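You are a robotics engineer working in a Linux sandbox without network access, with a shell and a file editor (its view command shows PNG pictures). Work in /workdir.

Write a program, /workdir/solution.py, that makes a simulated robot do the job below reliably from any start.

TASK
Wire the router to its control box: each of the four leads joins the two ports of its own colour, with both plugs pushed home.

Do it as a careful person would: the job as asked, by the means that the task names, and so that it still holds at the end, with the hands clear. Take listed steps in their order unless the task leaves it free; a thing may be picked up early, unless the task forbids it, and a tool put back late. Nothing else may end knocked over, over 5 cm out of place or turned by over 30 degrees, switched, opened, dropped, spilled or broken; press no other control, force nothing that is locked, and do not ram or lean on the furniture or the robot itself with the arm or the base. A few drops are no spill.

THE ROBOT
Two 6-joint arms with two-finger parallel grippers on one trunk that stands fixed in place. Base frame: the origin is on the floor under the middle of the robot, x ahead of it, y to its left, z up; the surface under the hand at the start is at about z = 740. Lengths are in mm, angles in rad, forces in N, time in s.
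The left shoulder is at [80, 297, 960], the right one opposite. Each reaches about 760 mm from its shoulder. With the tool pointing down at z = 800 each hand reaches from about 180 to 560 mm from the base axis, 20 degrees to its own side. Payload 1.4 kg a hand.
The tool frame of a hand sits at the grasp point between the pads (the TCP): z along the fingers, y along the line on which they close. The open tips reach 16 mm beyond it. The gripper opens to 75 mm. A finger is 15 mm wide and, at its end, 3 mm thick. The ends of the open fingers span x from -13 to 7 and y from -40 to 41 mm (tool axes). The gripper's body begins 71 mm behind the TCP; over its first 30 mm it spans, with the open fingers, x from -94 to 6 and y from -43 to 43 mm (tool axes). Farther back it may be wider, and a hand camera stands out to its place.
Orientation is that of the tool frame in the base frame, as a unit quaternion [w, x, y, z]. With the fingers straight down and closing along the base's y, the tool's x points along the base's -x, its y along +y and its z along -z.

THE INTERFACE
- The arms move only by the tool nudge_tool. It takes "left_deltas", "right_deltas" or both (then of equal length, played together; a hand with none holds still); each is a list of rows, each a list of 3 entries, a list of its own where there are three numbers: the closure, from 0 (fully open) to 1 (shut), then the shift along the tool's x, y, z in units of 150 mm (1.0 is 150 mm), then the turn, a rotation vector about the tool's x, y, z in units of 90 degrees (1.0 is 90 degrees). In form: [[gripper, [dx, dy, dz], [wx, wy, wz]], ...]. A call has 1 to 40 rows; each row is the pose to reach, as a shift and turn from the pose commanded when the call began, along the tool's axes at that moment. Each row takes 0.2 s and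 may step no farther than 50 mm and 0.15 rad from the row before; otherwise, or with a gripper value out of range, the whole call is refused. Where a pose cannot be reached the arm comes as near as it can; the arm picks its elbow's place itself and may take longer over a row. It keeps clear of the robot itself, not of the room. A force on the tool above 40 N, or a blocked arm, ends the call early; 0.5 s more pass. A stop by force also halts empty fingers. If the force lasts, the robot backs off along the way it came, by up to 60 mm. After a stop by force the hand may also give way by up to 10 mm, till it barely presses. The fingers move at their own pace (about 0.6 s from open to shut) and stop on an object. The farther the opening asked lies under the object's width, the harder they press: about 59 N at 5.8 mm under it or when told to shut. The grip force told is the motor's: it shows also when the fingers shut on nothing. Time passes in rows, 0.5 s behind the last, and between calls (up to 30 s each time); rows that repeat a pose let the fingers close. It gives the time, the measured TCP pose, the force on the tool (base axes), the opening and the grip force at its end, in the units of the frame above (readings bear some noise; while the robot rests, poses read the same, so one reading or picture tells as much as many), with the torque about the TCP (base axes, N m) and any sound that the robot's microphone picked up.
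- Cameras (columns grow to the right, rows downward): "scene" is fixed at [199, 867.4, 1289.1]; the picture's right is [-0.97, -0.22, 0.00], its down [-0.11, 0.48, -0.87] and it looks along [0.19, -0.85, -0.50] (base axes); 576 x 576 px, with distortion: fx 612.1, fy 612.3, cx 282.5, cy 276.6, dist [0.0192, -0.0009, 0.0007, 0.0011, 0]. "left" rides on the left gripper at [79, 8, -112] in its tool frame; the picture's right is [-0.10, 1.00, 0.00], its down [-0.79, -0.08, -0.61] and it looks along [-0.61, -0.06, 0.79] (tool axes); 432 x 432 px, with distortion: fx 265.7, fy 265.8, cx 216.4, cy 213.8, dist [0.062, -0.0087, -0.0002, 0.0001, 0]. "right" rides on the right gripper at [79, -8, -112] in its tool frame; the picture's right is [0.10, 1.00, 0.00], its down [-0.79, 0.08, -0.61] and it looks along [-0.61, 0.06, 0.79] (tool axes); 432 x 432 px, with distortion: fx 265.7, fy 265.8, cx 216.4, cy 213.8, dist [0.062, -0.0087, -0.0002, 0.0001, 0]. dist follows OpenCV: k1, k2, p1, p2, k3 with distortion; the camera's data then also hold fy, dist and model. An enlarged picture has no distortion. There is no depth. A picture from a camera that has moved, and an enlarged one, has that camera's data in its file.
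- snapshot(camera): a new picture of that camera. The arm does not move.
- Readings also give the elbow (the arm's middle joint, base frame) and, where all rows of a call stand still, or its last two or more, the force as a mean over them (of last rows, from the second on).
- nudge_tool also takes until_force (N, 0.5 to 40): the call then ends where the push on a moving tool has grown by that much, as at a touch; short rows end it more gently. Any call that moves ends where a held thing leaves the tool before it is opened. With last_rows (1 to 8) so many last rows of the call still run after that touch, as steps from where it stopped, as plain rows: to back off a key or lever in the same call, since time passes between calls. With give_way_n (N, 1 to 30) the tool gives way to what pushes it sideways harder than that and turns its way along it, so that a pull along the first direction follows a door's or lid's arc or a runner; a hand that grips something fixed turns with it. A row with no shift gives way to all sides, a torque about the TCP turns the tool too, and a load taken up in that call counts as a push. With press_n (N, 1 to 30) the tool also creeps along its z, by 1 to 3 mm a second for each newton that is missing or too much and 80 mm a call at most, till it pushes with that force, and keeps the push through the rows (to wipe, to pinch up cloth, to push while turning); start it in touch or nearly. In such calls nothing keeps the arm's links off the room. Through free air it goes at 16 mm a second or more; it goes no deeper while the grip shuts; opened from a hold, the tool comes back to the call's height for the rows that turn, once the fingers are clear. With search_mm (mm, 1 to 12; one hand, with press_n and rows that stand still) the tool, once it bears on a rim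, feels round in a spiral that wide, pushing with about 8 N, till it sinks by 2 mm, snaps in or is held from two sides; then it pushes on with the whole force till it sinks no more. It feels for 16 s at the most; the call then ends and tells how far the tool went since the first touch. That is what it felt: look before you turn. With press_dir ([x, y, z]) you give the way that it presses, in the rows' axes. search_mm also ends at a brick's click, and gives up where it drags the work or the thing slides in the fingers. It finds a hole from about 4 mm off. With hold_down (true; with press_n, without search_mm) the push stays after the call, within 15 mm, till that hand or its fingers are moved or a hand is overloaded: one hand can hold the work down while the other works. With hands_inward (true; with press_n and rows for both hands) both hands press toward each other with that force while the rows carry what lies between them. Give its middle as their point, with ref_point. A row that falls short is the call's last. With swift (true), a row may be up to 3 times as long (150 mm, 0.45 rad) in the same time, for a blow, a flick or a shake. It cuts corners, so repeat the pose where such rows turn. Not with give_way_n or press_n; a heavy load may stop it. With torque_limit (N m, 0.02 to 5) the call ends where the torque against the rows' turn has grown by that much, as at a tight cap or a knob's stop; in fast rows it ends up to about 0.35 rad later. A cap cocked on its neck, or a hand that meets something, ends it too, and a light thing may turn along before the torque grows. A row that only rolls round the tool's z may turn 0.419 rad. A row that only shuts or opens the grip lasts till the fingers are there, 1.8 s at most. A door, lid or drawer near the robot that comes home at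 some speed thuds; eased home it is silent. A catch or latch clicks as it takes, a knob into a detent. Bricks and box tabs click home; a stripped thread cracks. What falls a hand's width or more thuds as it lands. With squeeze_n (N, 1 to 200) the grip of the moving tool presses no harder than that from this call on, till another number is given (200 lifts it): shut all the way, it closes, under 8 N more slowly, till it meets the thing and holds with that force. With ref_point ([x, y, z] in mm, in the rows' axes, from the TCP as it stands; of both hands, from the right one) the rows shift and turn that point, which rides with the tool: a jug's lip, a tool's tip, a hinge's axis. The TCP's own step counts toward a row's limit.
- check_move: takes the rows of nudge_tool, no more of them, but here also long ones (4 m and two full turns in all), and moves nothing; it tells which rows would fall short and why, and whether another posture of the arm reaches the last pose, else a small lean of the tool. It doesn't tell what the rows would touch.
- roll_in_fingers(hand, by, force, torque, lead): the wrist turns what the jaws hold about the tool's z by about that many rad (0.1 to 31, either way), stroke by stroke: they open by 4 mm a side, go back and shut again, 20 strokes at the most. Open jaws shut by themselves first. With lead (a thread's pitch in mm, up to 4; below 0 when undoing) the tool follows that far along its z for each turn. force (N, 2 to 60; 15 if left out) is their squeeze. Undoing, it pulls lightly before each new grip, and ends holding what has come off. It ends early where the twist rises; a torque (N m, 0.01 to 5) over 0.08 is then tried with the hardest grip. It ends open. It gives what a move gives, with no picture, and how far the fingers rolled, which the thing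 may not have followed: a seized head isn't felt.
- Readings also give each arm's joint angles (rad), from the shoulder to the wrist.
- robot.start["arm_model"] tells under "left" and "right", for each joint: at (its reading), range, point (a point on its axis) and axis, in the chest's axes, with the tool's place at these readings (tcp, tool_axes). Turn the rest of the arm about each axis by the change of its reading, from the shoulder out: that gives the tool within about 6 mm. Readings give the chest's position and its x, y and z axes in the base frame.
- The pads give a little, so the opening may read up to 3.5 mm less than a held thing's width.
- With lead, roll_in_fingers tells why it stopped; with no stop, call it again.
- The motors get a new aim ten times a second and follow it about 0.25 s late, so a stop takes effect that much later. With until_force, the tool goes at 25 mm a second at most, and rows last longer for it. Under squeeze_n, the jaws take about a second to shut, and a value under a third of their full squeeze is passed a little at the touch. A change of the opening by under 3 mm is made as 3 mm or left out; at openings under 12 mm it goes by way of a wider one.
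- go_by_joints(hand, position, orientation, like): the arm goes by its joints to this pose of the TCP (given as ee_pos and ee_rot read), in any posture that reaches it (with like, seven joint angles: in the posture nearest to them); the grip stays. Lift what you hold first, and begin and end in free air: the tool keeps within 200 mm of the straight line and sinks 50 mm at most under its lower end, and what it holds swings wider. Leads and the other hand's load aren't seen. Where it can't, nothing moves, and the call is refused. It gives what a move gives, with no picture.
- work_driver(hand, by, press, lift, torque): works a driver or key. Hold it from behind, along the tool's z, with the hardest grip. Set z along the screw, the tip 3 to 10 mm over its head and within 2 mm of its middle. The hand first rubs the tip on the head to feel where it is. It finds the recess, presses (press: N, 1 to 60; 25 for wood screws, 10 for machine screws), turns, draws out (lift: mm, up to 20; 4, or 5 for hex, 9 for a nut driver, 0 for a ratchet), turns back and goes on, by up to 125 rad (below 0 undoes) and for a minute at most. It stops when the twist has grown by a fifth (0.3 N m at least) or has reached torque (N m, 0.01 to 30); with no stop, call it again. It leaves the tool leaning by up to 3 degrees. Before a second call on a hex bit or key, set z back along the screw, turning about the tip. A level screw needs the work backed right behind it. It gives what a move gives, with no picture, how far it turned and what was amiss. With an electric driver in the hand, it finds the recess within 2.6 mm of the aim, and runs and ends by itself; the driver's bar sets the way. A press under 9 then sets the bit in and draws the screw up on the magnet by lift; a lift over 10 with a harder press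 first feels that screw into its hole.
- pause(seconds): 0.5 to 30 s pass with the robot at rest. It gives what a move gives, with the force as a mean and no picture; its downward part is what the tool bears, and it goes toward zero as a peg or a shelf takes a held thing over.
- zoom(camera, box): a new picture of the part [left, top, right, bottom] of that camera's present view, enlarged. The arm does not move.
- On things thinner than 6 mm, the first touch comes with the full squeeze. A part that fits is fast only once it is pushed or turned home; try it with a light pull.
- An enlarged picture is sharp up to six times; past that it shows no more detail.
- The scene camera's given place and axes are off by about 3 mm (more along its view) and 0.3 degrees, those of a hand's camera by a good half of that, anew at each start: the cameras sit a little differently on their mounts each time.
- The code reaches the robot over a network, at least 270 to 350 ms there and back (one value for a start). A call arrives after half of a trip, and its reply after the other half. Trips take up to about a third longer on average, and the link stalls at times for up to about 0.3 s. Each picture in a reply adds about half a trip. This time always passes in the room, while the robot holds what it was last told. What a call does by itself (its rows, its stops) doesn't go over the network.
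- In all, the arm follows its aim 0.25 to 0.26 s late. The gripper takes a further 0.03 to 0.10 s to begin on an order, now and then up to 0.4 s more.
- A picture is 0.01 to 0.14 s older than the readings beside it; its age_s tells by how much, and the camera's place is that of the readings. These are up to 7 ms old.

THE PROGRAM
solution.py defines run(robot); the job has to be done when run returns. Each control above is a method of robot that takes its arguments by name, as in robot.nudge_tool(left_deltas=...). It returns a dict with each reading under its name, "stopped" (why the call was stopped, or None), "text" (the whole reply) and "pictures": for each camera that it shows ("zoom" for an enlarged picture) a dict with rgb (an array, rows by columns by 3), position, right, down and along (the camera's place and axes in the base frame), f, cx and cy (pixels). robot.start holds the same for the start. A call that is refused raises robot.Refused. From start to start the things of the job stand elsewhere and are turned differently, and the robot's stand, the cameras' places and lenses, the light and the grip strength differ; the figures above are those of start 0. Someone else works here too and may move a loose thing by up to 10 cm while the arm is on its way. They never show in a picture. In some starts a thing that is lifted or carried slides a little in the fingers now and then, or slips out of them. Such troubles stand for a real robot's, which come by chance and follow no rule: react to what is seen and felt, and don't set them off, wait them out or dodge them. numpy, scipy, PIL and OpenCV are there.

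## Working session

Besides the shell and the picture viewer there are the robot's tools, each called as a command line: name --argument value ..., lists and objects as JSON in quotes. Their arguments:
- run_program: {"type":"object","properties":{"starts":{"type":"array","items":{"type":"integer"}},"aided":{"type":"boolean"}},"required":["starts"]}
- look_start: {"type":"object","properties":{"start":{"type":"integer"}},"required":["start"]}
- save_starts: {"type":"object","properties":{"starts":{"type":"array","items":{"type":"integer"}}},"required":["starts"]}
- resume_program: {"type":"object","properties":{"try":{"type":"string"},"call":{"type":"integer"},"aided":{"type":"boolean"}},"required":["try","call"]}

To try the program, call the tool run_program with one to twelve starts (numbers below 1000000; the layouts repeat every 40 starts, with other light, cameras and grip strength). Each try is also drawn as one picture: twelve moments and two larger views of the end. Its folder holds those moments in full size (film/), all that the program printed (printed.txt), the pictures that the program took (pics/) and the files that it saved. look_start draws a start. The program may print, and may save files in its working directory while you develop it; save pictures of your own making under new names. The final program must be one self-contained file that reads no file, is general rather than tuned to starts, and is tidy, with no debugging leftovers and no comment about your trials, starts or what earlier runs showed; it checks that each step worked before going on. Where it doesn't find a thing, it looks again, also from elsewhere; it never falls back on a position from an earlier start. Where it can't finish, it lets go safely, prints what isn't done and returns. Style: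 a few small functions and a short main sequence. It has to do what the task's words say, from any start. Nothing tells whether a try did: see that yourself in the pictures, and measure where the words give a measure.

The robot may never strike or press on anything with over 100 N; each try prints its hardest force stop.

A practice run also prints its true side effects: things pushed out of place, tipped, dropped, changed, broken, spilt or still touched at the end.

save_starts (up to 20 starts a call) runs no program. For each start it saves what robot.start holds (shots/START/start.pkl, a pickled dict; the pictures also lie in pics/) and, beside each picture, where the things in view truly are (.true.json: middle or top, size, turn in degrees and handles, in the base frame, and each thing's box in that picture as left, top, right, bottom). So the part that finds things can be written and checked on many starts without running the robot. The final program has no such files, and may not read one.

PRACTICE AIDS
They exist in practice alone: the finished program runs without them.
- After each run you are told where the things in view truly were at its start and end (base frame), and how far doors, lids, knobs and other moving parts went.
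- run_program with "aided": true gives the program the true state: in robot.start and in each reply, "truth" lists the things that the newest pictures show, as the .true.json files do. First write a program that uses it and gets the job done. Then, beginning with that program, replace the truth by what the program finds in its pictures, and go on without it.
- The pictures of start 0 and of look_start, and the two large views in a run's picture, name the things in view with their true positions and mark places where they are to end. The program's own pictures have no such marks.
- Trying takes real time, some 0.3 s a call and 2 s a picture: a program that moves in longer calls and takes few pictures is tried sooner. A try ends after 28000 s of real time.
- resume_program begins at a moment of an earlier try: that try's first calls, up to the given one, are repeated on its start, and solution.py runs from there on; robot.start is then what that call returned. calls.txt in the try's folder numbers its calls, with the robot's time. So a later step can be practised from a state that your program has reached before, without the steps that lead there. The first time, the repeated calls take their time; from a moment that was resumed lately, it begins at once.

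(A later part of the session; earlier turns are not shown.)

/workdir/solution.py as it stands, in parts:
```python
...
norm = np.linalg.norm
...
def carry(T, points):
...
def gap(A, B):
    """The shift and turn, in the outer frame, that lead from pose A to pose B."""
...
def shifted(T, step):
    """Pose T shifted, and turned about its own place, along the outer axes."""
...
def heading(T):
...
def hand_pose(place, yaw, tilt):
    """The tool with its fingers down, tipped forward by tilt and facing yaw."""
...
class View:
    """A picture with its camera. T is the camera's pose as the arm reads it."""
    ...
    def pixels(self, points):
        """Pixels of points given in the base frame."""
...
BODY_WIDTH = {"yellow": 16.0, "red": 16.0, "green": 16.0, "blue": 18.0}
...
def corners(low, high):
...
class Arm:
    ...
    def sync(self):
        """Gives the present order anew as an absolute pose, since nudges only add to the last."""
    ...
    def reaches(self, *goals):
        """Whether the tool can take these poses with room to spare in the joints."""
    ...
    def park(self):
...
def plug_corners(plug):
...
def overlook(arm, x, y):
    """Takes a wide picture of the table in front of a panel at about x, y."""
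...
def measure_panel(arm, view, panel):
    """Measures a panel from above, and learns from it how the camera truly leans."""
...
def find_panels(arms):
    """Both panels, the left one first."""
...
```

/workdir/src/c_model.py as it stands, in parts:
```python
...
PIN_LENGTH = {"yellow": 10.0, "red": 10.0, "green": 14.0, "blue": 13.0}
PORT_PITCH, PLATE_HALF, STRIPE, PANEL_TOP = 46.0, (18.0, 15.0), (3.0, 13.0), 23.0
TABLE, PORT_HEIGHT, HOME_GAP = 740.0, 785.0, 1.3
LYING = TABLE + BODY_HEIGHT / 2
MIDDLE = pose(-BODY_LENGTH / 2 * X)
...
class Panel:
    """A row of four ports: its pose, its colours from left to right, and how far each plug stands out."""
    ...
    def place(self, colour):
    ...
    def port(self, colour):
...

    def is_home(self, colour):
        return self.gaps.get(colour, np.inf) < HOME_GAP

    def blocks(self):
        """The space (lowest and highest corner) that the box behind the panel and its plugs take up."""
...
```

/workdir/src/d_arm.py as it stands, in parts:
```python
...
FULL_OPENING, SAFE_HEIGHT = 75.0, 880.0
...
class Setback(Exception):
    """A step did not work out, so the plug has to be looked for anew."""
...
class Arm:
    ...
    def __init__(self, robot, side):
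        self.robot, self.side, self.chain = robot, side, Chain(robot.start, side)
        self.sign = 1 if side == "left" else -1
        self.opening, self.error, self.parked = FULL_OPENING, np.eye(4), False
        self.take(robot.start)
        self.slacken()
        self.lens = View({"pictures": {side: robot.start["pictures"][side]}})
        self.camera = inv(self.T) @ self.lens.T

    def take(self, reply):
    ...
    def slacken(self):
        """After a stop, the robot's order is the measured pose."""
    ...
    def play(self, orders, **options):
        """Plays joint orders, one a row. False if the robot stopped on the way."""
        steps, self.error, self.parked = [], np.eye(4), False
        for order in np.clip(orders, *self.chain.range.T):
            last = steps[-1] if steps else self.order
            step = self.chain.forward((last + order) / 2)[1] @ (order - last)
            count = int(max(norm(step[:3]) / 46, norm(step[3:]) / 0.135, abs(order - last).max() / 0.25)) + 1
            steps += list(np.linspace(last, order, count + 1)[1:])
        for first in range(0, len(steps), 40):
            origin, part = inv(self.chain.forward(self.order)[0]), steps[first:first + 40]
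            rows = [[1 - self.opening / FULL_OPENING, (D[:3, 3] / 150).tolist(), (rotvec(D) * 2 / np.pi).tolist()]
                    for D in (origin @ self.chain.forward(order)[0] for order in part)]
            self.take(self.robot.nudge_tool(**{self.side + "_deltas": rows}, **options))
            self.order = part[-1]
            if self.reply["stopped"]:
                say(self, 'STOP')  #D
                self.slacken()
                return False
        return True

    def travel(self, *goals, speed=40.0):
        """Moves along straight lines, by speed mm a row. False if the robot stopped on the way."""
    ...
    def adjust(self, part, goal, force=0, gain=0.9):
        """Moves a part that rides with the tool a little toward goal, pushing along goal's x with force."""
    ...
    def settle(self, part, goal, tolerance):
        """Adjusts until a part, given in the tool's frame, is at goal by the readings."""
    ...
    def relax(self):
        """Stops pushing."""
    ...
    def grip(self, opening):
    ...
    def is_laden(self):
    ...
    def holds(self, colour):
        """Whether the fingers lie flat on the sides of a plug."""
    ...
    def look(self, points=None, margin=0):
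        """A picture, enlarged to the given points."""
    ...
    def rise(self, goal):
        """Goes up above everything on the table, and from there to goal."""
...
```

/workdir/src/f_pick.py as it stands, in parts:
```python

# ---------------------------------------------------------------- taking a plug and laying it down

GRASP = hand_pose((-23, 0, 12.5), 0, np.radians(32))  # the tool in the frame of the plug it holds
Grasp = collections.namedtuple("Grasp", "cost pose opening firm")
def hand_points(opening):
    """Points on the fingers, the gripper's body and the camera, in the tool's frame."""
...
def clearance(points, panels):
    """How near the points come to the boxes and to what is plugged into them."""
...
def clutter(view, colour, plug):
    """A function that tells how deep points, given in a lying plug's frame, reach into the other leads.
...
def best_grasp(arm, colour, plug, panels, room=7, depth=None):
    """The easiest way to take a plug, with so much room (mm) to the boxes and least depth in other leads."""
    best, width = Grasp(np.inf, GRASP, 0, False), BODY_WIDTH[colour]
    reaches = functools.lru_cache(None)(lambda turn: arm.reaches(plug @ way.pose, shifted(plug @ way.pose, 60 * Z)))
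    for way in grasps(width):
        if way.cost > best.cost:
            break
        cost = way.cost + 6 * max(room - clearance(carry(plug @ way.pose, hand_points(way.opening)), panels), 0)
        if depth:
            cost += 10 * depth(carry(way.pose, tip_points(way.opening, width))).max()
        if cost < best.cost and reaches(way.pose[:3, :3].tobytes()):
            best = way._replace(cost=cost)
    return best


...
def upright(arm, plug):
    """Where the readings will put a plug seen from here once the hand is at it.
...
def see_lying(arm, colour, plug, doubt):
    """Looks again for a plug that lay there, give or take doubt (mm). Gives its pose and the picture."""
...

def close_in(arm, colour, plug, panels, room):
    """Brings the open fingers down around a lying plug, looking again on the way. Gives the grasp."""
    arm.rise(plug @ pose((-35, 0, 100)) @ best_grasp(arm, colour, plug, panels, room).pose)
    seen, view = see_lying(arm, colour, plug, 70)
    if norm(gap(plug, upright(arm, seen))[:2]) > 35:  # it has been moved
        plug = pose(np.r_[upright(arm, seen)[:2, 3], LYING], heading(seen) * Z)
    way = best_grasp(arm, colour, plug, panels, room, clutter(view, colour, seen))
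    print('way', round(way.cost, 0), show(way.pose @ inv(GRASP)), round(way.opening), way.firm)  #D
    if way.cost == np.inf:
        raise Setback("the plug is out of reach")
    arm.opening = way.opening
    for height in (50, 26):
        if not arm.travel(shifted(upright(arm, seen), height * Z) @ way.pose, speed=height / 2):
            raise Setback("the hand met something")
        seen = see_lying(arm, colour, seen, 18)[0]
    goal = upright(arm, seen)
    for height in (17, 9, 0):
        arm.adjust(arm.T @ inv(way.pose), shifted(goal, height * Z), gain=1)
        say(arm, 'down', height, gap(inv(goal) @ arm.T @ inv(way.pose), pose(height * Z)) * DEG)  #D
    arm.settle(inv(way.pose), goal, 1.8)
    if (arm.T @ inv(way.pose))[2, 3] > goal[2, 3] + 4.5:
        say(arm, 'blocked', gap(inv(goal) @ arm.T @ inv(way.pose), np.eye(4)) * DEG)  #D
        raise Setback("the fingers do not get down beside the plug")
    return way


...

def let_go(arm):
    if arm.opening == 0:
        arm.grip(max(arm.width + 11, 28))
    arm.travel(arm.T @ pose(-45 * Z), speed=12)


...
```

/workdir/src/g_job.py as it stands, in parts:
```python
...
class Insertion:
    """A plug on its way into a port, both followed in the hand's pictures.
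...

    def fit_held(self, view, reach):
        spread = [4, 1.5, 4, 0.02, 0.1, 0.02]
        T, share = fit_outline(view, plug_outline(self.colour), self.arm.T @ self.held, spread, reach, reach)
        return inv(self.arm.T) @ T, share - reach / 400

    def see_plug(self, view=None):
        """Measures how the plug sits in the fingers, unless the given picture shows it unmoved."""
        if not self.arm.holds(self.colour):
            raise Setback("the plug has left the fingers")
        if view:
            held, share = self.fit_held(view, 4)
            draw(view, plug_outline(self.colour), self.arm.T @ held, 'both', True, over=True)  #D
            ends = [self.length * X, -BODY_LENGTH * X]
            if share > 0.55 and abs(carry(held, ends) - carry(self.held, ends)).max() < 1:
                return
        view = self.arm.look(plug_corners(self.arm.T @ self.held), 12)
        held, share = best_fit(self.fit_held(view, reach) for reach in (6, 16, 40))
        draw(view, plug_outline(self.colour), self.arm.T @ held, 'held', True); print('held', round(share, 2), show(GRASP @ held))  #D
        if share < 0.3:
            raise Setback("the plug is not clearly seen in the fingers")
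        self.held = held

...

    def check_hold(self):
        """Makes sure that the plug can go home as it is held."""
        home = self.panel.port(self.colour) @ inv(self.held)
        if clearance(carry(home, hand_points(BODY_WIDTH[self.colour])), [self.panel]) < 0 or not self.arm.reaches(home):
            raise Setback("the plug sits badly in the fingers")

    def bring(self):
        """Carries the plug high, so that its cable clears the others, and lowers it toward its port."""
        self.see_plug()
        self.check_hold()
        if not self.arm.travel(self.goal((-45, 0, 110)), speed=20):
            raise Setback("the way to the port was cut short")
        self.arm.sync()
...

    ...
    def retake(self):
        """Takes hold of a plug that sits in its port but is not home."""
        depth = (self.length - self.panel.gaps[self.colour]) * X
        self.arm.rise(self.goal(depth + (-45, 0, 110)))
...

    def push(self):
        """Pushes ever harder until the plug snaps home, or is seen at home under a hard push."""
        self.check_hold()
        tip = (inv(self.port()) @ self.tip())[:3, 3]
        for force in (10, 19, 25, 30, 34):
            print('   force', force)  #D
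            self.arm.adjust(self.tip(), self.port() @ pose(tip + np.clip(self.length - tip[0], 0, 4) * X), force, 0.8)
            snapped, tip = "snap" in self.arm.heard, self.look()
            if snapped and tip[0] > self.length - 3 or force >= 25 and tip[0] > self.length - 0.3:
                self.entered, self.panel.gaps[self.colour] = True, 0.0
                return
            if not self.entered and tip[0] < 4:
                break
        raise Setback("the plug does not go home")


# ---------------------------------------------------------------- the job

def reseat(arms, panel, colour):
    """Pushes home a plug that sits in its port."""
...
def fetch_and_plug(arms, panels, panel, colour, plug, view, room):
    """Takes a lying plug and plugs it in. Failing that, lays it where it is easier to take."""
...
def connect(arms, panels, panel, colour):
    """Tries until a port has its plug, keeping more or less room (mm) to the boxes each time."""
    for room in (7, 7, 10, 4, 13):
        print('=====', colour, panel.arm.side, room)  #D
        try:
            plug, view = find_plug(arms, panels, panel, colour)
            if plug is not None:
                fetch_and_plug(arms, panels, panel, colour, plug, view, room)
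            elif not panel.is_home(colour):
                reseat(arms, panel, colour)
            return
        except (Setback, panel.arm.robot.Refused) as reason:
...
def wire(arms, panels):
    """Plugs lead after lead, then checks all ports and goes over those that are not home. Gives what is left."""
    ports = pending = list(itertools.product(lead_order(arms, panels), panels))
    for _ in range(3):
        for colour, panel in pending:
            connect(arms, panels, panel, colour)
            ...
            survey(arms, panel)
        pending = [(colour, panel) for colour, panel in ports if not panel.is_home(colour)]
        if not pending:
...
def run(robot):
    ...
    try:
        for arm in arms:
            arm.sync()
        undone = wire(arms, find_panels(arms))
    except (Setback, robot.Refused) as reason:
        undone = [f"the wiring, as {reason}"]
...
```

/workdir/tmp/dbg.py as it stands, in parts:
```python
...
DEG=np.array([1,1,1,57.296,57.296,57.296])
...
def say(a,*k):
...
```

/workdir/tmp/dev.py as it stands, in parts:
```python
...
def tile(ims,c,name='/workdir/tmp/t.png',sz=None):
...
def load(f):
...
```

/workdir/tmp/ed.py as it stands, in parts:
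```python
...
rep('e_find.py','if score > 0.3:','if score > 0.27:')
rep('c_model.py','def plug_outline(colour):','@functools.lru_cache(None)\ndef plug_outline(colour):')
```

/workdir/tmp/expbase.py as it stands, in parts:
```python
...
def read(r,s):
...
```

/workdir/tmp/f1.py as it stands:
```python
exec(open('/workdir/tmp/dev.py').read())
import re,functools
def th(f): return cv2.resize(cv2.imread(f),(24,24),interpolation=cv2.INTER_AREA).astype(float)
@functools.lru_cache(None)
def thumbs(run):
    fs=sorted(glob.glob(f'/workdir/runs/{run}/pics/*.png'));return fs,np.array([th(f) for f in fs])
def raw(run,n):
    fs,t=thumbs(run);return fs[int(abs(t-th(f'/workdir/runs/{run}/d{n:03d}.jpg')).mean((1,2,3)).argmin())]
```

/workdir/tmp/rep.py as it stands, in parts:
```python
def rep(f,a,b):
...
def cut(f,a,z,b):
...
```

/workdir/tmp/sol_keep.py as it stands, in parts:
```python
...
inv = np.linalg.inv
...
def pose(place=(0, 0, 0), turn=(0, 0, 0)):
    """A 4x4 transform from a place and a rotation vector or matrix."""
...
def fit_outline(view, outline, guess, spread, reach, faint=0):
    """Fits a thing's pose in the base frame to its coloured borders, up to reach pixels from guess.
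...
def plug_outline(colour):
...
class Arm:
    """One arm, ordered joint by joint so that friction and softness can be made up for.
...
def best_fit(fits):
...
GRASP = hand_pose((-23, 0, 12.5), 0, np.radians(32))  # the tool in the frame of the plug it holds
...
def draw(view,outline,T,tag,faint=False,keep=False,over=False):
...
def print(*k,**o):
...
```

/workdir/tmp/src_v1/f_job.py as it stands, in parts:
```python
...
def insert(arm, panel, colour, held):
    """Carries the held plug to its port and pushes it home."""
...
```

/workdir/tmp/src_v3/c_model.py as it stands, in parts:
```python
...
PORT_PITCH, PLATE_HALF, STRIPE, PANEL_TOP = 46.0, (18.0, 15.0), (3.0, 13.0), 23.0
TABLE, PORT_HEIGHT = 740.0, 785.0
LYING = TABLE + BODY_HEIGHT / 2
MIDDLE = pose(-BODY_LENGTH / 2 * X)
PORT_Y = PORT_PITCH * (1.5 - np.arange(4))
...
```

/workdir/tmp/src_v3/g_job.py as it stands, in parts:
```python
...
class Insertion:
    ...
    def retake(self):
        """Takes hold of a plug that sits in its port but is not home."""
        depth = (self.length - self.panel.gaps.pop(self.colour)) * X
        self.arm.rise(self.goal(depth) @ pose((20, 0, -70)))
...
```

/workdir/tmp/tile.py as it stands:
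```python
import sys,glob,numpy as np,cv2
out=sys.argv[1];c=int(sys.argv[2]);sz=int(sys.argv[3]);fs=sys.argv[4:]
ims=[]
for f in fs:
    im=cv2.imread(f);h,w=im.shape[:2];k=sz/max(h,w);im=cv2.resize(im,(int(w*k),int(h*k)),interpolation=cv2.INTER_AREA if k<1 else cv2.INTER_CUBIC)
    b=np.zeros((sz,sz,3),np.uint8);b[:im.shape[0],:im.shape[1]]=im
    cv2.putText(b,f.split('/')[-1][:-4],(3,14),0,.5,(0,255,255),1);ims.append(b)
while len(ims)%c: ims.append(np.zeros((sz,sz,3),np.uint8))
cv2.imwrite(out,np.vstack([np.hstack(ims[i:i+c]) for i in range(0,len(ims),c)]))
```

```bash
cd /workdir && cat > tmp/h5.py <<'EOF'
exec(open('/workdir/tmp/f1.py').read())
def show(T): return '(%.1f %.1f %.1f | %.1f %.1f %.1f)'%(*T[:3,3],*Rotation.from_matrix(T[:3,:3]).as_euler('xyz',degrees=True))
class R: pass
ims=[]
for run,n,side,c in [('020_start22',147,'right','yellow'),('020_start22',152,'right','yellow'),('018_start9',65,'right','green'),('017_start3',153,'left','yellow')]:
    r=R(); r.start=pickle.load(open('shots/%s/start.pkl'%run.split('start')[1],'rb'))
    arm=Arm(r,side); v=load(raw(run,n)); v.T=arm.camera
    print(run,n)
    fits=[]
    for x,reach in [(0,6),(0,16),(0,40),(-4,6),(4,6),(3,10),(8,6)]:
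        T,s=fit_outline(v,plug_outline(c),inv(GRASP)@pose(x*X),[4,1.5,4,.02,.1,.02],reach,reach); print('  ',x,reach,'%.2f'%s,show(GRASP@T)); fits.append((T,s))
    ims.append(draw(v,plug_outline(c),best_fit(fits)[0],2,faint=True))
tile(ims,2,sz=700)
EOF
python3 tmp/h5.py
```

```text
020_start22 147
   0 6 0.18 (3.2 0.3 -0.5 | 0.7 -3.4 -0.4)
   0 16 0.53 (7.6 0.9 -0.2 | 0.7 -2.2 -0.1)
   0 40 0.54 (7.1 0.9 -0.0 | 0.8 -1.9 0.1)
   -4 6 0.23 (-1.1 0.5 -1.5 | -0.1 0.3 1.2)
   4 6 0.57 (3.9 0.2 1.0 | 0.4 0.2 -0.7)
   3 10 0.62 (3.6 0.2 1.1 | 0.2 0.4 -0.7)
   8 6 0.38 (9.5 0.3 -1.1 | 0.8 -0.5 -0.3)
020_start22 152
   0 6 0.14 (0.7 0.0 0.3 | 0.1 -1.5 -0.3)
   0 16 0.37 (3.2 1.0 2.1 | 0.7 -8.7 0.8)
   0 40 0.51 (4.0 1.0 0.9 | 0.7 0.1 0.9)
   -4 6 0.13 (-6.4 0.3 1.4 | -0.2 0.7 0.9)
   4 6 0.54 (3.2 0.1 1.2 | 0.2 0.8 -0.9)
   3 10 0.46 (4.4 0.3 0.8 | 0.8 0.1 -0.5)
   8 6 0.34 (9.3 0.2 -0.9 | 0.9 -1.8 -0.6)
018_start9 65
   0 6 0.24 (1.8 0.4 -0.7 | -0.0 3.9 0.7)
   0 16 0.62 (8.1 0.8 -0.9 | -0.8 -1.8 0.0)
   0 40 0.62 (5.6 0.1 -0.1 | 0.4 0.0 -0.9)
   -4 6 0.18 (-3.2 0.3 -0.1 | 0.3 0.3 -0.3)
   4 6 0.62 (5.7 0.1 -0.1 | 0.3 -0.1 -0.9)
   3 10 0.63 (8.3 0.7 -0.9 | -0.7 -1.9 -0.1)
   8 6 0.62 (5.9 0.1 -0.2 | 0.3 -0.2 -0.9)
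017_start3 153
   0 6 0.31 (1.9 0.0 -0.8 | 0.7 0.8 -0.3)
   0 16 0.66 (3.3 -0.3 3.7 | 0.7 -7.6 -0.7)
   0 40 0.68 (3.4 -0.4 3.7 | 0.7 -7.6 -0.7)
   -4 6 0.16 (-2.5 -0.2 0.2 | 0.0 -2.9 -0.7)
   4 6 0.49 (2.3 -0.4 2.4 | 0.5 -3.1 -1.1)
   3 10 0.68 (3.5 -0.4 3.7 | 0.7 -7.7 -0.7)
   8 6 0.52 (3.4 -0.4 3.6 | 1.0 -6.7 -0.9)
```

View /workdir/tmp/t.png

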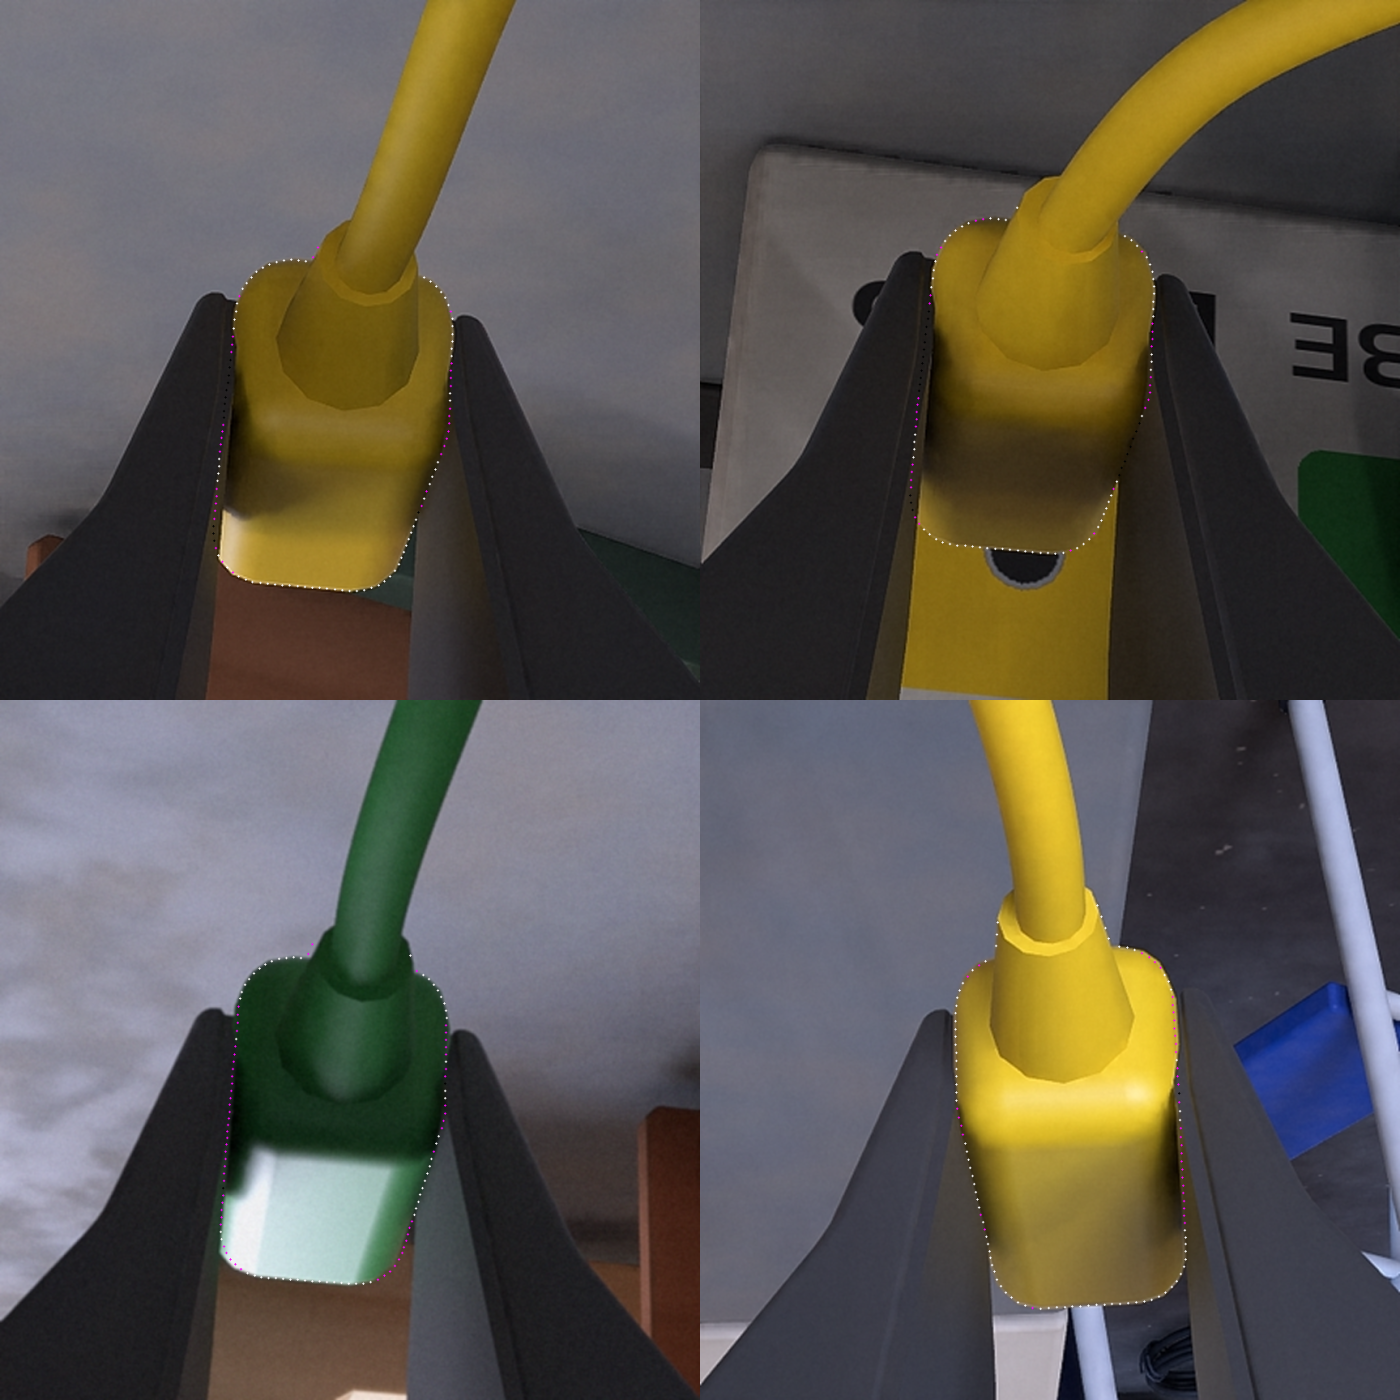

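```bash
cd /workdir && cp -r src tmp/src_v4 && python3 - <<'EOF'
import sys; sys.path.insert(0,'tmp')
from rep import *
# arm
rep('d_arm.py','''            if self.reply["stopped"]:
                say(self, 'STOP')  #D
''','''            if self.reply["stopped"] or "out of reach" in self.reply["text"]:
                say(self, 'STOP', [line for line in self.reply["text"].split("\\n") if "out of reach" in line])  #D
''')
rep('d_arm.py','''self.opening, self.error, self.parked = FULL_OPENING, np.eye(4), False
''','''self.opening, self.error, self.parked, self.tried = FULL_OPENING, np.eye(4), False, []
''')
# grasp choice
rep('f_pick.py','''    """The easiest way to take a plug, with so much room (mm) to the boxes and least depth in other leads."""
''','''    """The easiest new way to take a plug, with so much room (mm) to the boxes and least depth in other leads."""
''')
rep('f_pick.py','''        if depth:
''','''        cost += 20 * sum(norm(gap(T, plug @ way.pose) * [1, 1, 1, 200, 200, 200]) < 45 for T in arm.tried)
        if depth:
''')
cut('f_pick.py','def close_in(','def let_go(','''def hover(arm, colour, plug, panels, room):
    """Looks at a lying plug from above. Gives its pose, the grasp, and how far to draw it back before lifting it."""
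    arm.rise(plug @ pose((-35, 0, 100)) @ best_grasp(arm, colour, plug, panels, room).pose)
    seen, view = see_lying(arm, colour, plug, 70)
    if norm(gap(plug, upright(arm, seen))[:2]) > 35:  # it has been moved
        plug = pose(np.r_[upright(arm, seen)[:2, 3], LYING], heading(seen) * Z)
    depth = clutter(view, colour, seen)
    way = best_grasp(arm, colour, plug, panels, room, depth)
    print('way', round(way.cost, 0), show(way.pose @ inv(GRASP)), round(way.opening), way.firm)  #D
    if way.cost == np.inf:
        raise Setback("the plug is out of reach")
    arm.tried.append(plug @ way.pose)
    crossed = depth(np.linspace((-15, 0, -8), (PIN_LENGTH[colour] + 8, 0, -8), 40)).max() > 1
    backs = (back for back in (40, 25) if crossed
             and clearance(carry(plug @ way.pose @ inv(GRASP) @ pose(-back * X) @ GRASP, hand_points(20)), panels) > 7)
    return seen, way, next(backs, 0)


def close_in(arm, colour, seen, way):
    """Brings the open fingers down around a lying plug, looking again on the way."""
    arm.opening = way.opening
    for height in (50, 26):
        if not arm.travel(shifted(upright(arm, seen), height * Z) @ way.pose, speed=height / 2):
            raise Setback("the hand met something")
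        seen = see_lying(arm, colour, seen, 18)[0]
    goal = upright(arm, seen)
    for height in (17, 9, 0):
        arm.adjust(arm.T @ inv(way.pose), shifted(goal, height * Z), gain=1)
        say(arm, 'down', height, gap(inv(goal) @ arm.T @ inv(way.pose), pose(height * Z)) * DEG)  #D
    arm.settle(inv(way.pose), goal, 1.8)
    if (arm.T @ inv(way.pose))[2, 3] > goal[2, 3] + 4.5:
        say(arm, 'blocked', gap(inv(goal) @ arm.T @ inv(way.pose), np.eye(4)) * DEG)  #D
        raise Setback("the fingers do not get down beside the plug")


def pick(arm, colour, plug, panels, room):
    """Takes a lying plug, draws it out from under a cable that crosses its front, and lifts it."""
    seen, way, back = hover(arm, colour, plug, panels, room)
    close_in(arm, colour, seen, way)
    arm.grip(0)
    say(arm, 'shut', 'BACK %d' % back if back else '')  #D
    if not arm.holds(colour): arm.look(plug_corners(arm.T @ inv(GRASP)), 20)  #D
    if not arm.is_laden():
        raise Setback("the fingers did not shut on the plug")
    if back:
        arm.travel(arm.T @ inv(GRASP) @ pose((-back, 0, 6)) @ GRASP, speed=8)
        arm.look(plug_corners(arm.T @ inv(GRASP)), 80)  #D
    arm.travel(shifted(arm.T, 60 * Z), speed=15)
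    if not (way.firm and arm.holds(colour)):
        raise Setback("the plug needs a better place for a firm grasp")


''')
# insertion
rep('g_job.py','''    def fit_held(self, view, reach):
        spread = [4, 1.5, 4, 0.02, 0.1, 0.02]
        T, share = fit_outline(view, plug_outline(self.colour), self.arm.T @ self.held, spread, reach, reach)
        return inv(self.arm.T) @ T, share - reach / 400
''','''    def fit_held(self, view, reach, slid=0):
        guess, spread = self.arm.T @ self.held @ pose(slid * X), [4, 1.5, 4, 0.02, 0.1, 0.02]
        T, share = fit_outline(view, plug_outline(self.colour), guess, spread, reach, reach)
        return inv(self.arm.T) @ T, share - (reach + abs(slid)) / 400
''')
rep('g_job.py','''best_fit(self.fit_held(view, reach) for reach in (6, 16, 40))''','''best_fit(self.fit_held(view, *start) for start in ((6, 0), (6, 4), (6, -4), (16, 0), (40, 0)))''')
rep('g_job.py','''self.panel.gaps[self.colour]) * X''','''self.panel.gaps.pop(self.colour)) * X''')
rep('g_job.py','''            if plug is not None:
                fetch_and_plug(arms, panels, panel, colour, plug, view, room)
            elif not panel.is_home(colour):
                reseat(arms, panel, colour)
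''','''            if plug is None:
                reseat(arms, panel, colour)
            else:
                fetch_and_plug(arms, panels, panel, colour, plug, view, room)
''')
rep('g_job.py','''    for room in (7, 7, 10, 4, 13):
''','''    for arm in arms:
        arm.tried = []
    for room in (7, 7, 10, 4, 13):
''')
rep('g_job.py','''    for _ in range(3):
        for colour, panel in pending:''','''    for limit in HOME_GAPS:
        for colour, panel in pending:''')
rep('g_job.py','''if not panel.is_home(colour)]''','''if panel.gaps.get(colour, np.inf) > limit]''')
rep('c_model.py','''TABLE, PORT_HEIGHT, HOME_GAP = 740.0, 785.0, 1.3
''','''TABLE, PORT_HEIGHT = 740.0, 785.0
HOME_GAPS = (0.8, 1.3, 1.3, 1.3)  # how far a plug may seem to stand out, check by check
''')
rep('c_model.py','''    def is_home(self, colour):
        return self.gaps.get(colour, np.inf) < HOME_GAP

''','')
EOF
cat > tmp/exp.py <<'EOF'


def run(robot):
    import pickle
    now=robot.start; robot.start=pickle.load(open('/workdir/shots/23/start.pkl','rb'))
    arm=Arm(robot,'left'); arm.take(now); arm.slacken(); arm.opening=0
    panel=Panel(pose((490,190,785)),('blue','yellow','red','green'))
    ins=Insertion(arm,panel,'blue'); ins.held=inv(GRASP)@pose((-4.5,.8,-.8)); ins.see_plug()
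    ins.T=arm.T@ins.held@inv(panel.place('blue'))
    ins.look()
    for force in (10,19,25):
        tip=(inv(ins.port())@ins.tip())[:3,3]
        print('   force',force)
        arm.adjust(ins.tip(),ins.port()@pose(tip+X),force,0.8)
        ins.look()
    arm.relax(); ins.look()
    let_go(arm)
    panel.arm=arm
    view=overlook(arm,490,190); measure_panel(arm,view,panel)
    builtins.print(open('log.txt').read())
EOF
cat src/[a-y]_*.py tmp/dbg.py tmp/exp.py > solution.py
```

```text
(no output)
```

resume_program --try "020_start23" --call 108

```text
start 23: the program ran to its end; ended at 230 s after 17 calls; force stops 0; side effects: none; picture: runs/023_start23/film.png
truly, at the start (base frame, mm): yellow lead middle [304.0, 2.0, 744.0]; yellow plug middle [297.0, 260.0, 749.0], turned 8.0 degrees; yellow plug middle [307.0, -257.0, 748.0], turned -179.0 degrees; red lead middle [325.0, 91.0, 744.0]; red plug middle [305.0, 349.0, 748.0], turned 5.0 degrees; red plug middle [341.0, -167.0, 748.0], turned -176.0 degrees; green lead middle [404.0, -2.0, 743.0]; green plug middle [394.0, 260.0, 748.0], turned 2.0 degrees; green plug middle [416.0, -264.0, 748.0], turned -178.0 degrees; blue lead middle [452.0, 0.0, 743.0]; blue plug middle [449.0, 262.0, 748.0], turned 1.0 degrees; blue plug middle [457.0, -261.0, 748.0], turned -179.0 degrees; short divider middle [430.0, -329.0, 789.0], turned 0.0 degrees; short divider middle [430.0, -375.0, 789.0], turned 0.0 degrees; side slat middle [410.0, -430.0, 763.0], turned 0.0 degrees
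truly, at the end (base frame, mm): yellow lead middle [304.0, 2.0, 744.0]; yellow plug middle [297.0, 260.0, 749.0], turned 8.0 degrees; yellow plug middle [307.0, -257.0, 748.0], turned -179.0 degrees; red lead middle [324.0, 91.0, 744.0]; red plug middle [305.0, 349.0, 748.0], turned 5.0 degrees; red plug middle [341.0, -168.0, 748.0], turned -176.0 degrees; green lead middle [402.0, -2.0, 743.0]; green plug middle [394.0, 260.0, 748.0], turned 2.0 degrees; green plug middle [416.0, -264.0, 748.0], turned -178.0 degrees; blue lead middle [368.0, 101.0, 751.0]; blue plug middle [473.0, 269.0, 785.0], turned -90.0 degrees; blue plug middle [437.0, -133.0, 748.0], turned -152.0 degrees; side slat middle [410.0, -468.0, 763.0], turned 0.0 degrees; side slat middle [410.0, -506.0, 763.0], turned 0.0 degrees; side slat middle [410.0, -430.0, 763.0], turned 0.0 degrees; short divider middle [430.0, -375.0, 789.0], turned 0.0 degrees
[1] held 0.68 (-4.5 0.9 -0.8 | 0.4 0.4 0.6)
[2] 200s l tip (13.0 0.2 -0.6 | -0.1 0.1 0.2) 0.51 F [-0. -2. -1.] w 16.7  
   force 10
205s l STOP [] F [-1. -1. -0.] w 16.7 stopped in row 8 (left hand): the arm was blocked (hand on something outside); the commanded pose is now the measured one 
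[3] 205s l tip (12.8 0.2 -0.6 | -0.0 0.1 0.2) 0.51 F [-1. -1. -0.] w 16.7 stopped in row 8 (left hand): the arm was blocked (hand on something outside); the commanded pose is now the measured one 
   force 19
210s l STOP [] F [ 1. -0. -1.] w 16.7 stopped in row 13 (left hand): the arm was blocked (hand on something outside); the commanded pose is now the measured one 
[4] 210s l tip (12.9 0.2 -0.6 | -0.0 0.2 0.3) 0.52 F [ 1. -0. -1.] w 16.7 stopped in row 13 (left hand): the arm was blocked (hand on something outside); the commanded pose is now the measured one 
   force 25
214s l STOP [] F [ 2. -2. -3.] w 16.7 stopped in row 14 (left hand): the arm was blocked (hand on something outside); the commanded pose is now the measured one 
[5] 214s l tip (12.9 0.3 -0.6 | -0.0 0.2 0.4) 0.52 F [ 2. -2. -3.] w 16.7 stopped in row 14 (left hand): the arm was blocked (hand on something outside); the commanded pose is now the measured one 
[6] 217s l tip (12.9 0.2 -0.6 | -0.0 0.1 0.3) 0.51 F [ 0. -0. -1.] w 16.7  
226s l SYNC moved [ 0.1 -0.6  5.2 -0.3 -0.2  0.3] [  4.9   8.4 -17.8  17.3  -0.6   7.6] F [-2.  4. -4.] w 27.7  
[7] blue 0.47 0.6; panel blue 0.97 (485.8 192.8 785.0 | 0.0 0.1 -0.2)
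```

```bash
cd /workdir && cat >> tmp/r6.py <<'EOF'
print()
for lo,hi in ((-9,-3.5),(-3.5,-2.5),(-2.5,-1.5),(-1.5,0),(0,1.5),(1.5,4)):
    r=[e for e in rows if lo<=e['held'][-1][2]<hi]
    print(lo,hi,len(r),np.percentile([e['tip'] for e in r],[0,50,100]).round(1))
for e in rows:
    if e['held'][-1][2]<-3: print(e['d'],e['c'],e['s'],'%.1f'%e['tip'],e['f'],e['held'][-1])
EOF
python3 tmp/r6.py 017 018 020 | tail -22
cat > tmp/exp.py <<'EOF'


def run(robot):
    import pickle
    now=robot.start; robot.start=pickle.load(open('/workdir/shots/23/start.pkl','rb'))
    arm=Arm(robot,'left'); arm.take(now); arm.slacken(); arm.opening=0
    r=Arm(robot,'right'); r.take(now); r.slacken()
    v=View({'pictures':{'s':robot.start['pictures']['scene']}})
    u=v.pixels(np.array([[485,269,795.]]))[0]
    p=robot.zoom(camera='scene',box=[int(u[0]-36),int(u[1]-36),int(u[0]+36),int(u[1]+36)])
    cv2.imwrite('a.png',p['pictures']['zoom']['rgb'][...,::-1])
    r.sync(); r.rise(hand_pose((470,60,860),np.radians(85),np.radians(40)))
    cv2.imwrite('b.png',r.look().rgb[...,::-1])
    cv2.imwrite('c.png',r.look(corners((470,255,775),(495,280,820)),10).rgb[...,::-1])
EOF
cat src/[a-y]_*.py tmp/dbg.py tmp/exp.py > solution.py
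```

```text
018_start8 yellow left 0.8 ('-0.0', '-0.1') 25 18 (131.0, 0.78, -2.5, -0.6, 0.8, 0.2, 1.6) (167.0, 0.68, -3.2, -0.5, 0.9, 0.9, 2.2)
018_start9 green right 4.6 ('0.8', '-0.4') 19 8 (65.0, 0.58, 8.1, 0.8, -0.9, -0.8, -1.8) (76.0, 0.51, 8.5, 0.9, -1.0, 0.1, -1.8)
020_start22 yellow right 5.7 ('0.8', '-1.7') 25 45 (147.0, 0.49, 7.6, 0.9, -0.2, 0.7, -2.2) (208.0, 0.57, 8.5, 1.0, -0.5, 0.6, -2.4)

-9 -3.5 6 [-0.3  0.2  0.9]
-3.5 -2.5 10 [-0.4  0.2  0.9]
-2.5 -1.5 34 [-0.6  0.4  1.4]
-1.5 0 91 [-0.6  0.6  1.7]
0 1.5 61 [-0.1  0.6  1.4]
1.5 4 16 [-0.2  0.4  1.3]
017_start10 green left 0.9 25 (71.0, 0.64, -3.1, 2.3, 2.0, 0.7, -2.4)
018_start12 green left -0.3 25 (91.0, 0.47, -3.9, 1.7, 0.7, -0.9, 4.1)
018_start18 blue left 0.1 25 (18.0, 0.61, -3.4, 2.9, 1.9, -0.3, 1.0)
018_start24 yellow left 0.0 25 (155.0, 0.6, -4.0, -2.3, 0.7, 0.4, 2.7)
018_start33 blue right 0.4 25 (72.0, 0.7, -3.5, 0.4, 0.0, 0.2, 1.2)
018_start37 yellow right 0.6 25 (151.0, 0.72, -4.0, 0.2, -0.3, -0.9, 2.3)
018_start8 yellow left 0.8 25 (167.0, 0.68, -3.2, -0.5, 0.9, 0.9, 2.2)
018_start9 blue left 0.3 19 (11.0, 0.64, -3.1, 2.7, 1.6, -0.2, 0.8)
020_start16 blue right -0.4 19 (32.0, 0.58, -3.2, -1.4, 0.8, 0.4, 1.3)
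020_start19 green right 0.5 19 (70.0, 0.71, -4.0, 1.0, -3.7, -0.7, 0.9)
020_start20 green right 0.9 19 (79.0, 0.68, -4.0, -0.1, -0.7, 1.2, 3.5)
020_start23 blue left 0.0 19 (23.0, 0.74, -4.5, 0.8, -0.8, 0.2, 0.4)
```

resume_program --try "020_start23" --call 108

```text
start 23: the program ran to its end; ended at 209 s after 6 calls; force stops 0; side effects: cn blue lead a is still touched; picture: runs/024_start23/film.png
truly, at the start (base frame, mm): yellow lead middle [304.0, 2.0, 744.0]; yellow plug middle [297.0, 260.0, 749.0], turned 8.0 degrees; yellow plug middle [307.0, -257.0, 748.0], turned -179.0 degrees; red lead middle [325.0, 91.0, 744.0]; red plug middle [305.0, 349.0, 748.0], turned 5.0 degrees; red plug middle [341.0, -167.0, 748.0], turned -176.0 degrees; green lead middle [404.0, -2.0, 743.0]; green plug middle [394.0, 260.0, 748.0], turned 2.0 degrees; green plug middle [416.0, -264.0, 748.0], turned -178.0 degrees; blue lead middle [452.0, 0.0, 743.0]; blue plug middle [449.0, 262.0, 748.0], turned 1.0 degrees; blue plug middle [457.0, -261.0, 748.0], turned -179.0 degrees; short divider middle [430.0, -329.0, 789.0], turned 0.0 degrees; short divider middle [430.0, -375.0, 789.0], turned 0.0 degrees; side slat middle [410.0, -430.0, 763.0], turned 0.0 degrees
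truly, at the end (base frame, mm): yellow lead middle [304.0, 2.0, 744.0]; yellow plug middle [297.0, 260.0, 749.0], turned 8.0 degrees; yellow plug middle [307.0, -257.0, 748.0], turned -179.0 degrees; red lead middle [324.0, 91.0, 744.0]; red plug middle [305.0, 349.0, 748.0], turned 5.0 degrees; red plug middle [341.0, -168.0, 748.0], turned -176.0 degrees; green lead middle [402.0, -2.0, 743.0]; green plug middle [394.0, 260.0, 748.0], turned 2.0 degrees; green plug middle [416.0, -264.0, 748.0], turned -178.0 degrees; blue lead middle [368.0, 101.0, 751.0]; blue plug middle [473.0, 269.0, 785.0], turned -90.0 degrees; blue plug middle [437.0, -133.0, 748.0], turned -152.0 degrees; short divider middle [430.0, -329.0, 789.0], turned 0.0 degrees; short divider middle [430.0, -375.0, 789.0], turned 0.0 degrees
[ WARN:0@22.101] global loadsave.cpp:1063 imwrite_ Unsupported depth image for selected encoder is fallbacked to CV_8U.
```

```bash
cd /workdir && python3 tmp/tile.py tmp/t.png 3 560 runs/024_start23/{a,b,c}.png
```

```text
(no output)
```

View /workdir/tmp/t.png

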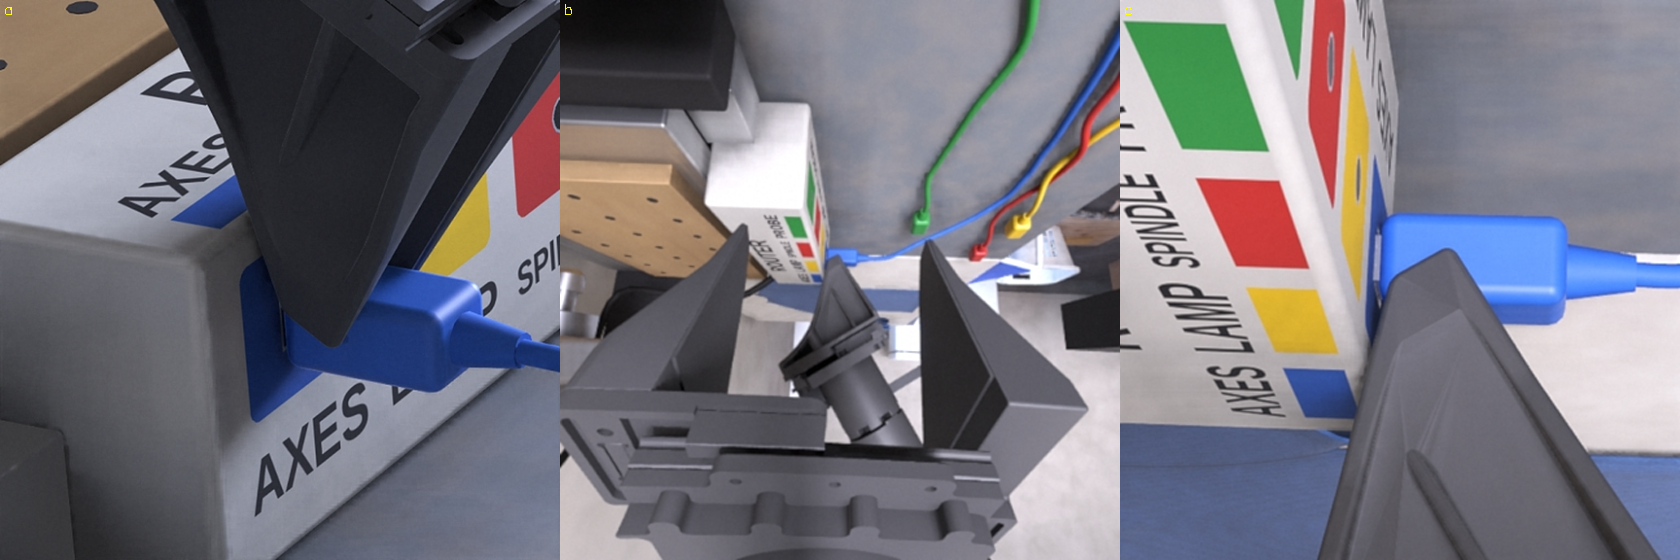

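```bash
cd /workdir && cat > tmp/r7.py <<'EOF'
import re,glob,sys,collections
import numpy as np
rows=[]
for d in sorted(sum([glob.glob('runs/%s_*'%r) for r in sys.argv[1:]],[])):
    L=open(d+'/log.txt').read().split('\n'); e=None
    for l in L+['===== a b']:
        m=re.match(r'===== (\w+) (\w+)',l)
        if m:
            if e and e['held'] and 'sw' in e: rows.append(e)
            e=dict(d=d[5:],c=m.group(1),s=m.group(2),held=[])
        if not e: continue
        m=re.match(r'way \S+ \(.*\| (\S+) (\S+) (\S+)\)',l)
        if m: e['sw']=float(m.group(3))
        m=re.search(r'\[(\d+)\] held (\S+) \((\S+) (\S+) (\S+) \| (\S+) (\S+)',l)
        if m: e['held'].append(tuple(map(float,m.groups())))
        m=re.search(r' down 0 \[\s*(\S+)\s+(\S+)\s+(\S+)',l)
        if m: e['down']=tuple(map(float,m.groups()))
for sw in (0,7.5,15,22.5,30,37.5,45):
    r=[e for e in rows if abs(e['sw'])==sw]
    if r: print(sw,len(r),'first',np.percentile([e['held'][0][2] for e in r],[0,10,50,90,100]).round(1),'last',np.percentile([e['held'][-1][2] for e in r],[0,10,50,90,100]).round(1),'z',np.percentile([e['held'][-1][4] for e in r],[0,50,100]).round(1),'pitch',np.percentile([e['held'][-1][6] for e in r],[0,50,100]).round(1))
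by=collections.defaultdict(list)
for e in rows:
    if abs(e['sw'])<16: by[e['d'],e['s']].append(e['held'][0][2])
print('within arm sd',np.sqrt(np.mean([np.var(v,ddof=1) for v in by.values() if len(v)>1])),'between',np.std([np.mean(v) for v in by.values() if len(v)>1]))
EOF
python3 tmp/r7.py 017 018 020
```

```text
0 174 first [-5.1 -1.9 -0.2  1.2  5.7] last [-4.5 -2.4 -0.6  0.7  5.3] z [-3.7  0.4  3.2] pitch [-11.8   0.3   7.9]
7.5 24 first [-2.7 -2.   0.   2.1  3.1] last [-2.2 -1.9 -0.2  1.4  2.9] z [-0.4  1.   3. ] pitch [-1.3  0.5  1.9]
15 12 first [-1.3 -1.2  0.5  2.3  3.3] last [-1.9 -0.8  0.4  2.1  5.1] z [-1.3 -0.1  3.1] pitch [-8.9 -0.1  0.9]
22.5 9 first [-3.9 -2.5  0.2  5.   8.1] last [-4.  -2.9  0.1  5.1  8.5] z [-1.   0.3  1.7] pitch [-1.8  0.7  2.3]
30 5 first [2.9 3.  5.7 6.9 7.6] last [1.7 2.  3.5 7.5 8.5] z [-0.5  0.5  1.3] pitch [-2.4  0.7  2.1]
37.5 1 first [-0.6 -0.6 -0.6 -0.6 -0.6] last [-0.4 -0.4 -0.4 -0.4 -0.4] z [-0.6 -0.6 -0.6] pitch [0.3 0.3 0.3]
within arm sd 1.3947424664141577 between 0.7463425886292148
```

```bash
cd /workdir && python3 - <<'EOF'
import sys; sys.path.insert(0,'tmp')
from rep import *
rep('f_pick.py','hand_pose((-23, 0, 12.5)','hand_pose((-24, 0, 12.5)')
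cut('g_job.py','    def check_hold(self):','    def bring(','''    def check_hold(self):
        """Makes sure that the plug can go in as it is held. Gives the room that the fingers will have to the box."""
        home = self.panel.port(self.colour) @ inv(self.held)
        room = clearance(carry(home, hand_points(BODY_WIDTH[self.colour])), [self.panel])
        if room < 0 or not self.arm.reaches(home):
            raise Setback("the plug sits badly in the fingers")
        return room

''')
cut('g_job.py','    def push(self):','\n\n# ------','''    def push(self):
        """Pushes ever harder until the plug snaps home, or is seen at home under a hard push."""
        self.check_hold()
        tip = (inv(self.port()) @ self.tip())[:3, 3]
        for force in (10, 19, 25, 30, 34):
            print('   force', force)  #D
            self.arm.adjust(self.tip(), self.port() @ pose(tip + np.clip(self.length - tip[0], 0, 4) * X), force, 0.8)
            snapped, tip = "snap" in self.arm.heard, self.look()
            if snapped and tip[0] > self.length - 3 or force >= 25 and tip[0] > self.length - 0.3:
                self.entered = True
                if self.check_hold() < 4:
                    raise Setback("the box may have stopped the fingers short")
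                self.panel.gaps[self.colour] = 0.0
                return
            if not self.entered and tip[0] < 4:
                break
        raise Setback("the plug does not go home")
''')
EOF
cat > tmp/exp.py <<'EOF'


def run(robot):
    import pickle
    now=robot.start; robot.start=pickle.load(open('/workdir/shots/%d/start.pkl'%K,'rb'))
    arms = [Arm(robot, "left"), Arm(robot, "right")]
    for arm in arms: arm.take(now); arm.slacken()
    for arm in arms: arm.sync()
    undone = wire(arms, find_panels(arms))
    for arm in arms: arm.park()
    builtins.print(undone)
K=22
EOF
cat src/[a-y]_*.py tmp/dbg.py tmp/exp.py > solution.py; tail -2 runs/020_start22/calls.txt
```

```text
759 1235.7 s nudge_tool
760 1236.8 s go_by_joints
```

resume_program --try "020_start22" --call 760

```text
start 22: the program ran to its end; ended at 1720 s after 278 calls; force stops 0; side effects: none; picture: runs/025_start22/film.png
truly, at the start (base frame, mm): yellow lead middle [344.0, 141.0, 743.0]; yellow plug middle [346.0, 400.0, 748.0], turned 0.0 degrees; yellow plug middle [343.0, -119.0, 748.0], turned 180.0 degrees; red lead middle [395.0, 160.0, 743.0]; red plug middle [395.0, 420.0, 748.0], turned 0.0 degrees; red plug middle [395.0, -100.0, 748.0], turned -180.0 degrees; green lead middle [413.0, 76.0, 743.0]; green plug middle [450.0, 335.0, 748.0], turned -8.0 degrees; green plug middle [379.0, -184.0, 748.0], turned 173.0 degrees; blue lead middle [487.0, 191.0, 743.0]; blue plug middle [479.0, 452.0, 748.0], turned 2.0 degrees; blue plug middle [498.0, -70.0, 748.0], turned -178.0 degrees; short divider middle [480.0, -229.0, 789.0], turned 0.0 degrees; short divider middle [480.0, -275.0, 789.0], turned 0.0 degrees; side slat middle [460.0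, -330.0, 763.0], turned 0.0 degrees
truly, at the end (base frame, mm): yellow lead middle [439.0, 119.0, 776.0]; yellow plug middle [523.0, 322.0, 785.0], turned -88.0 degrees; yellow plug middle [523.0, -89.0, 785.0], turned -90.0 degrees; red lead middle [416.0, 151.0, 772.0]; red plug middle [522.0, 277.0, 786.0], turned -90.0 degrees; red plug middle [522.0, 48.0, 785.0], turned -88.0 degrees; green lead middle [413.0, 89.0, 756.0]; green plug middle [525.0, 231.0, 785.0], turned -90.0 degrees; green plug middle [525.0, -43.0, 785.0], turned -90.0 degrees; blue lead middle [437.0, 167.0, 766.0]; blue plug middle [524.0, 369.0, 785.0], turned -90.0 degrees; blue plug middle [525.0, 3.0, 785.0], turned -90.0 degrees; handle bar middle [362.0, -590.0, 749.0], turned -90.0 degrees; side slat middle [460.0, -406.0, 763.0], turned 0.0 degrees; side slat middle [460.0, -368.0, 763.0], turned 0.0 degrees; side slat middle [460.0, -330.0, 763.0], turned 0.0 degrees
[]
```

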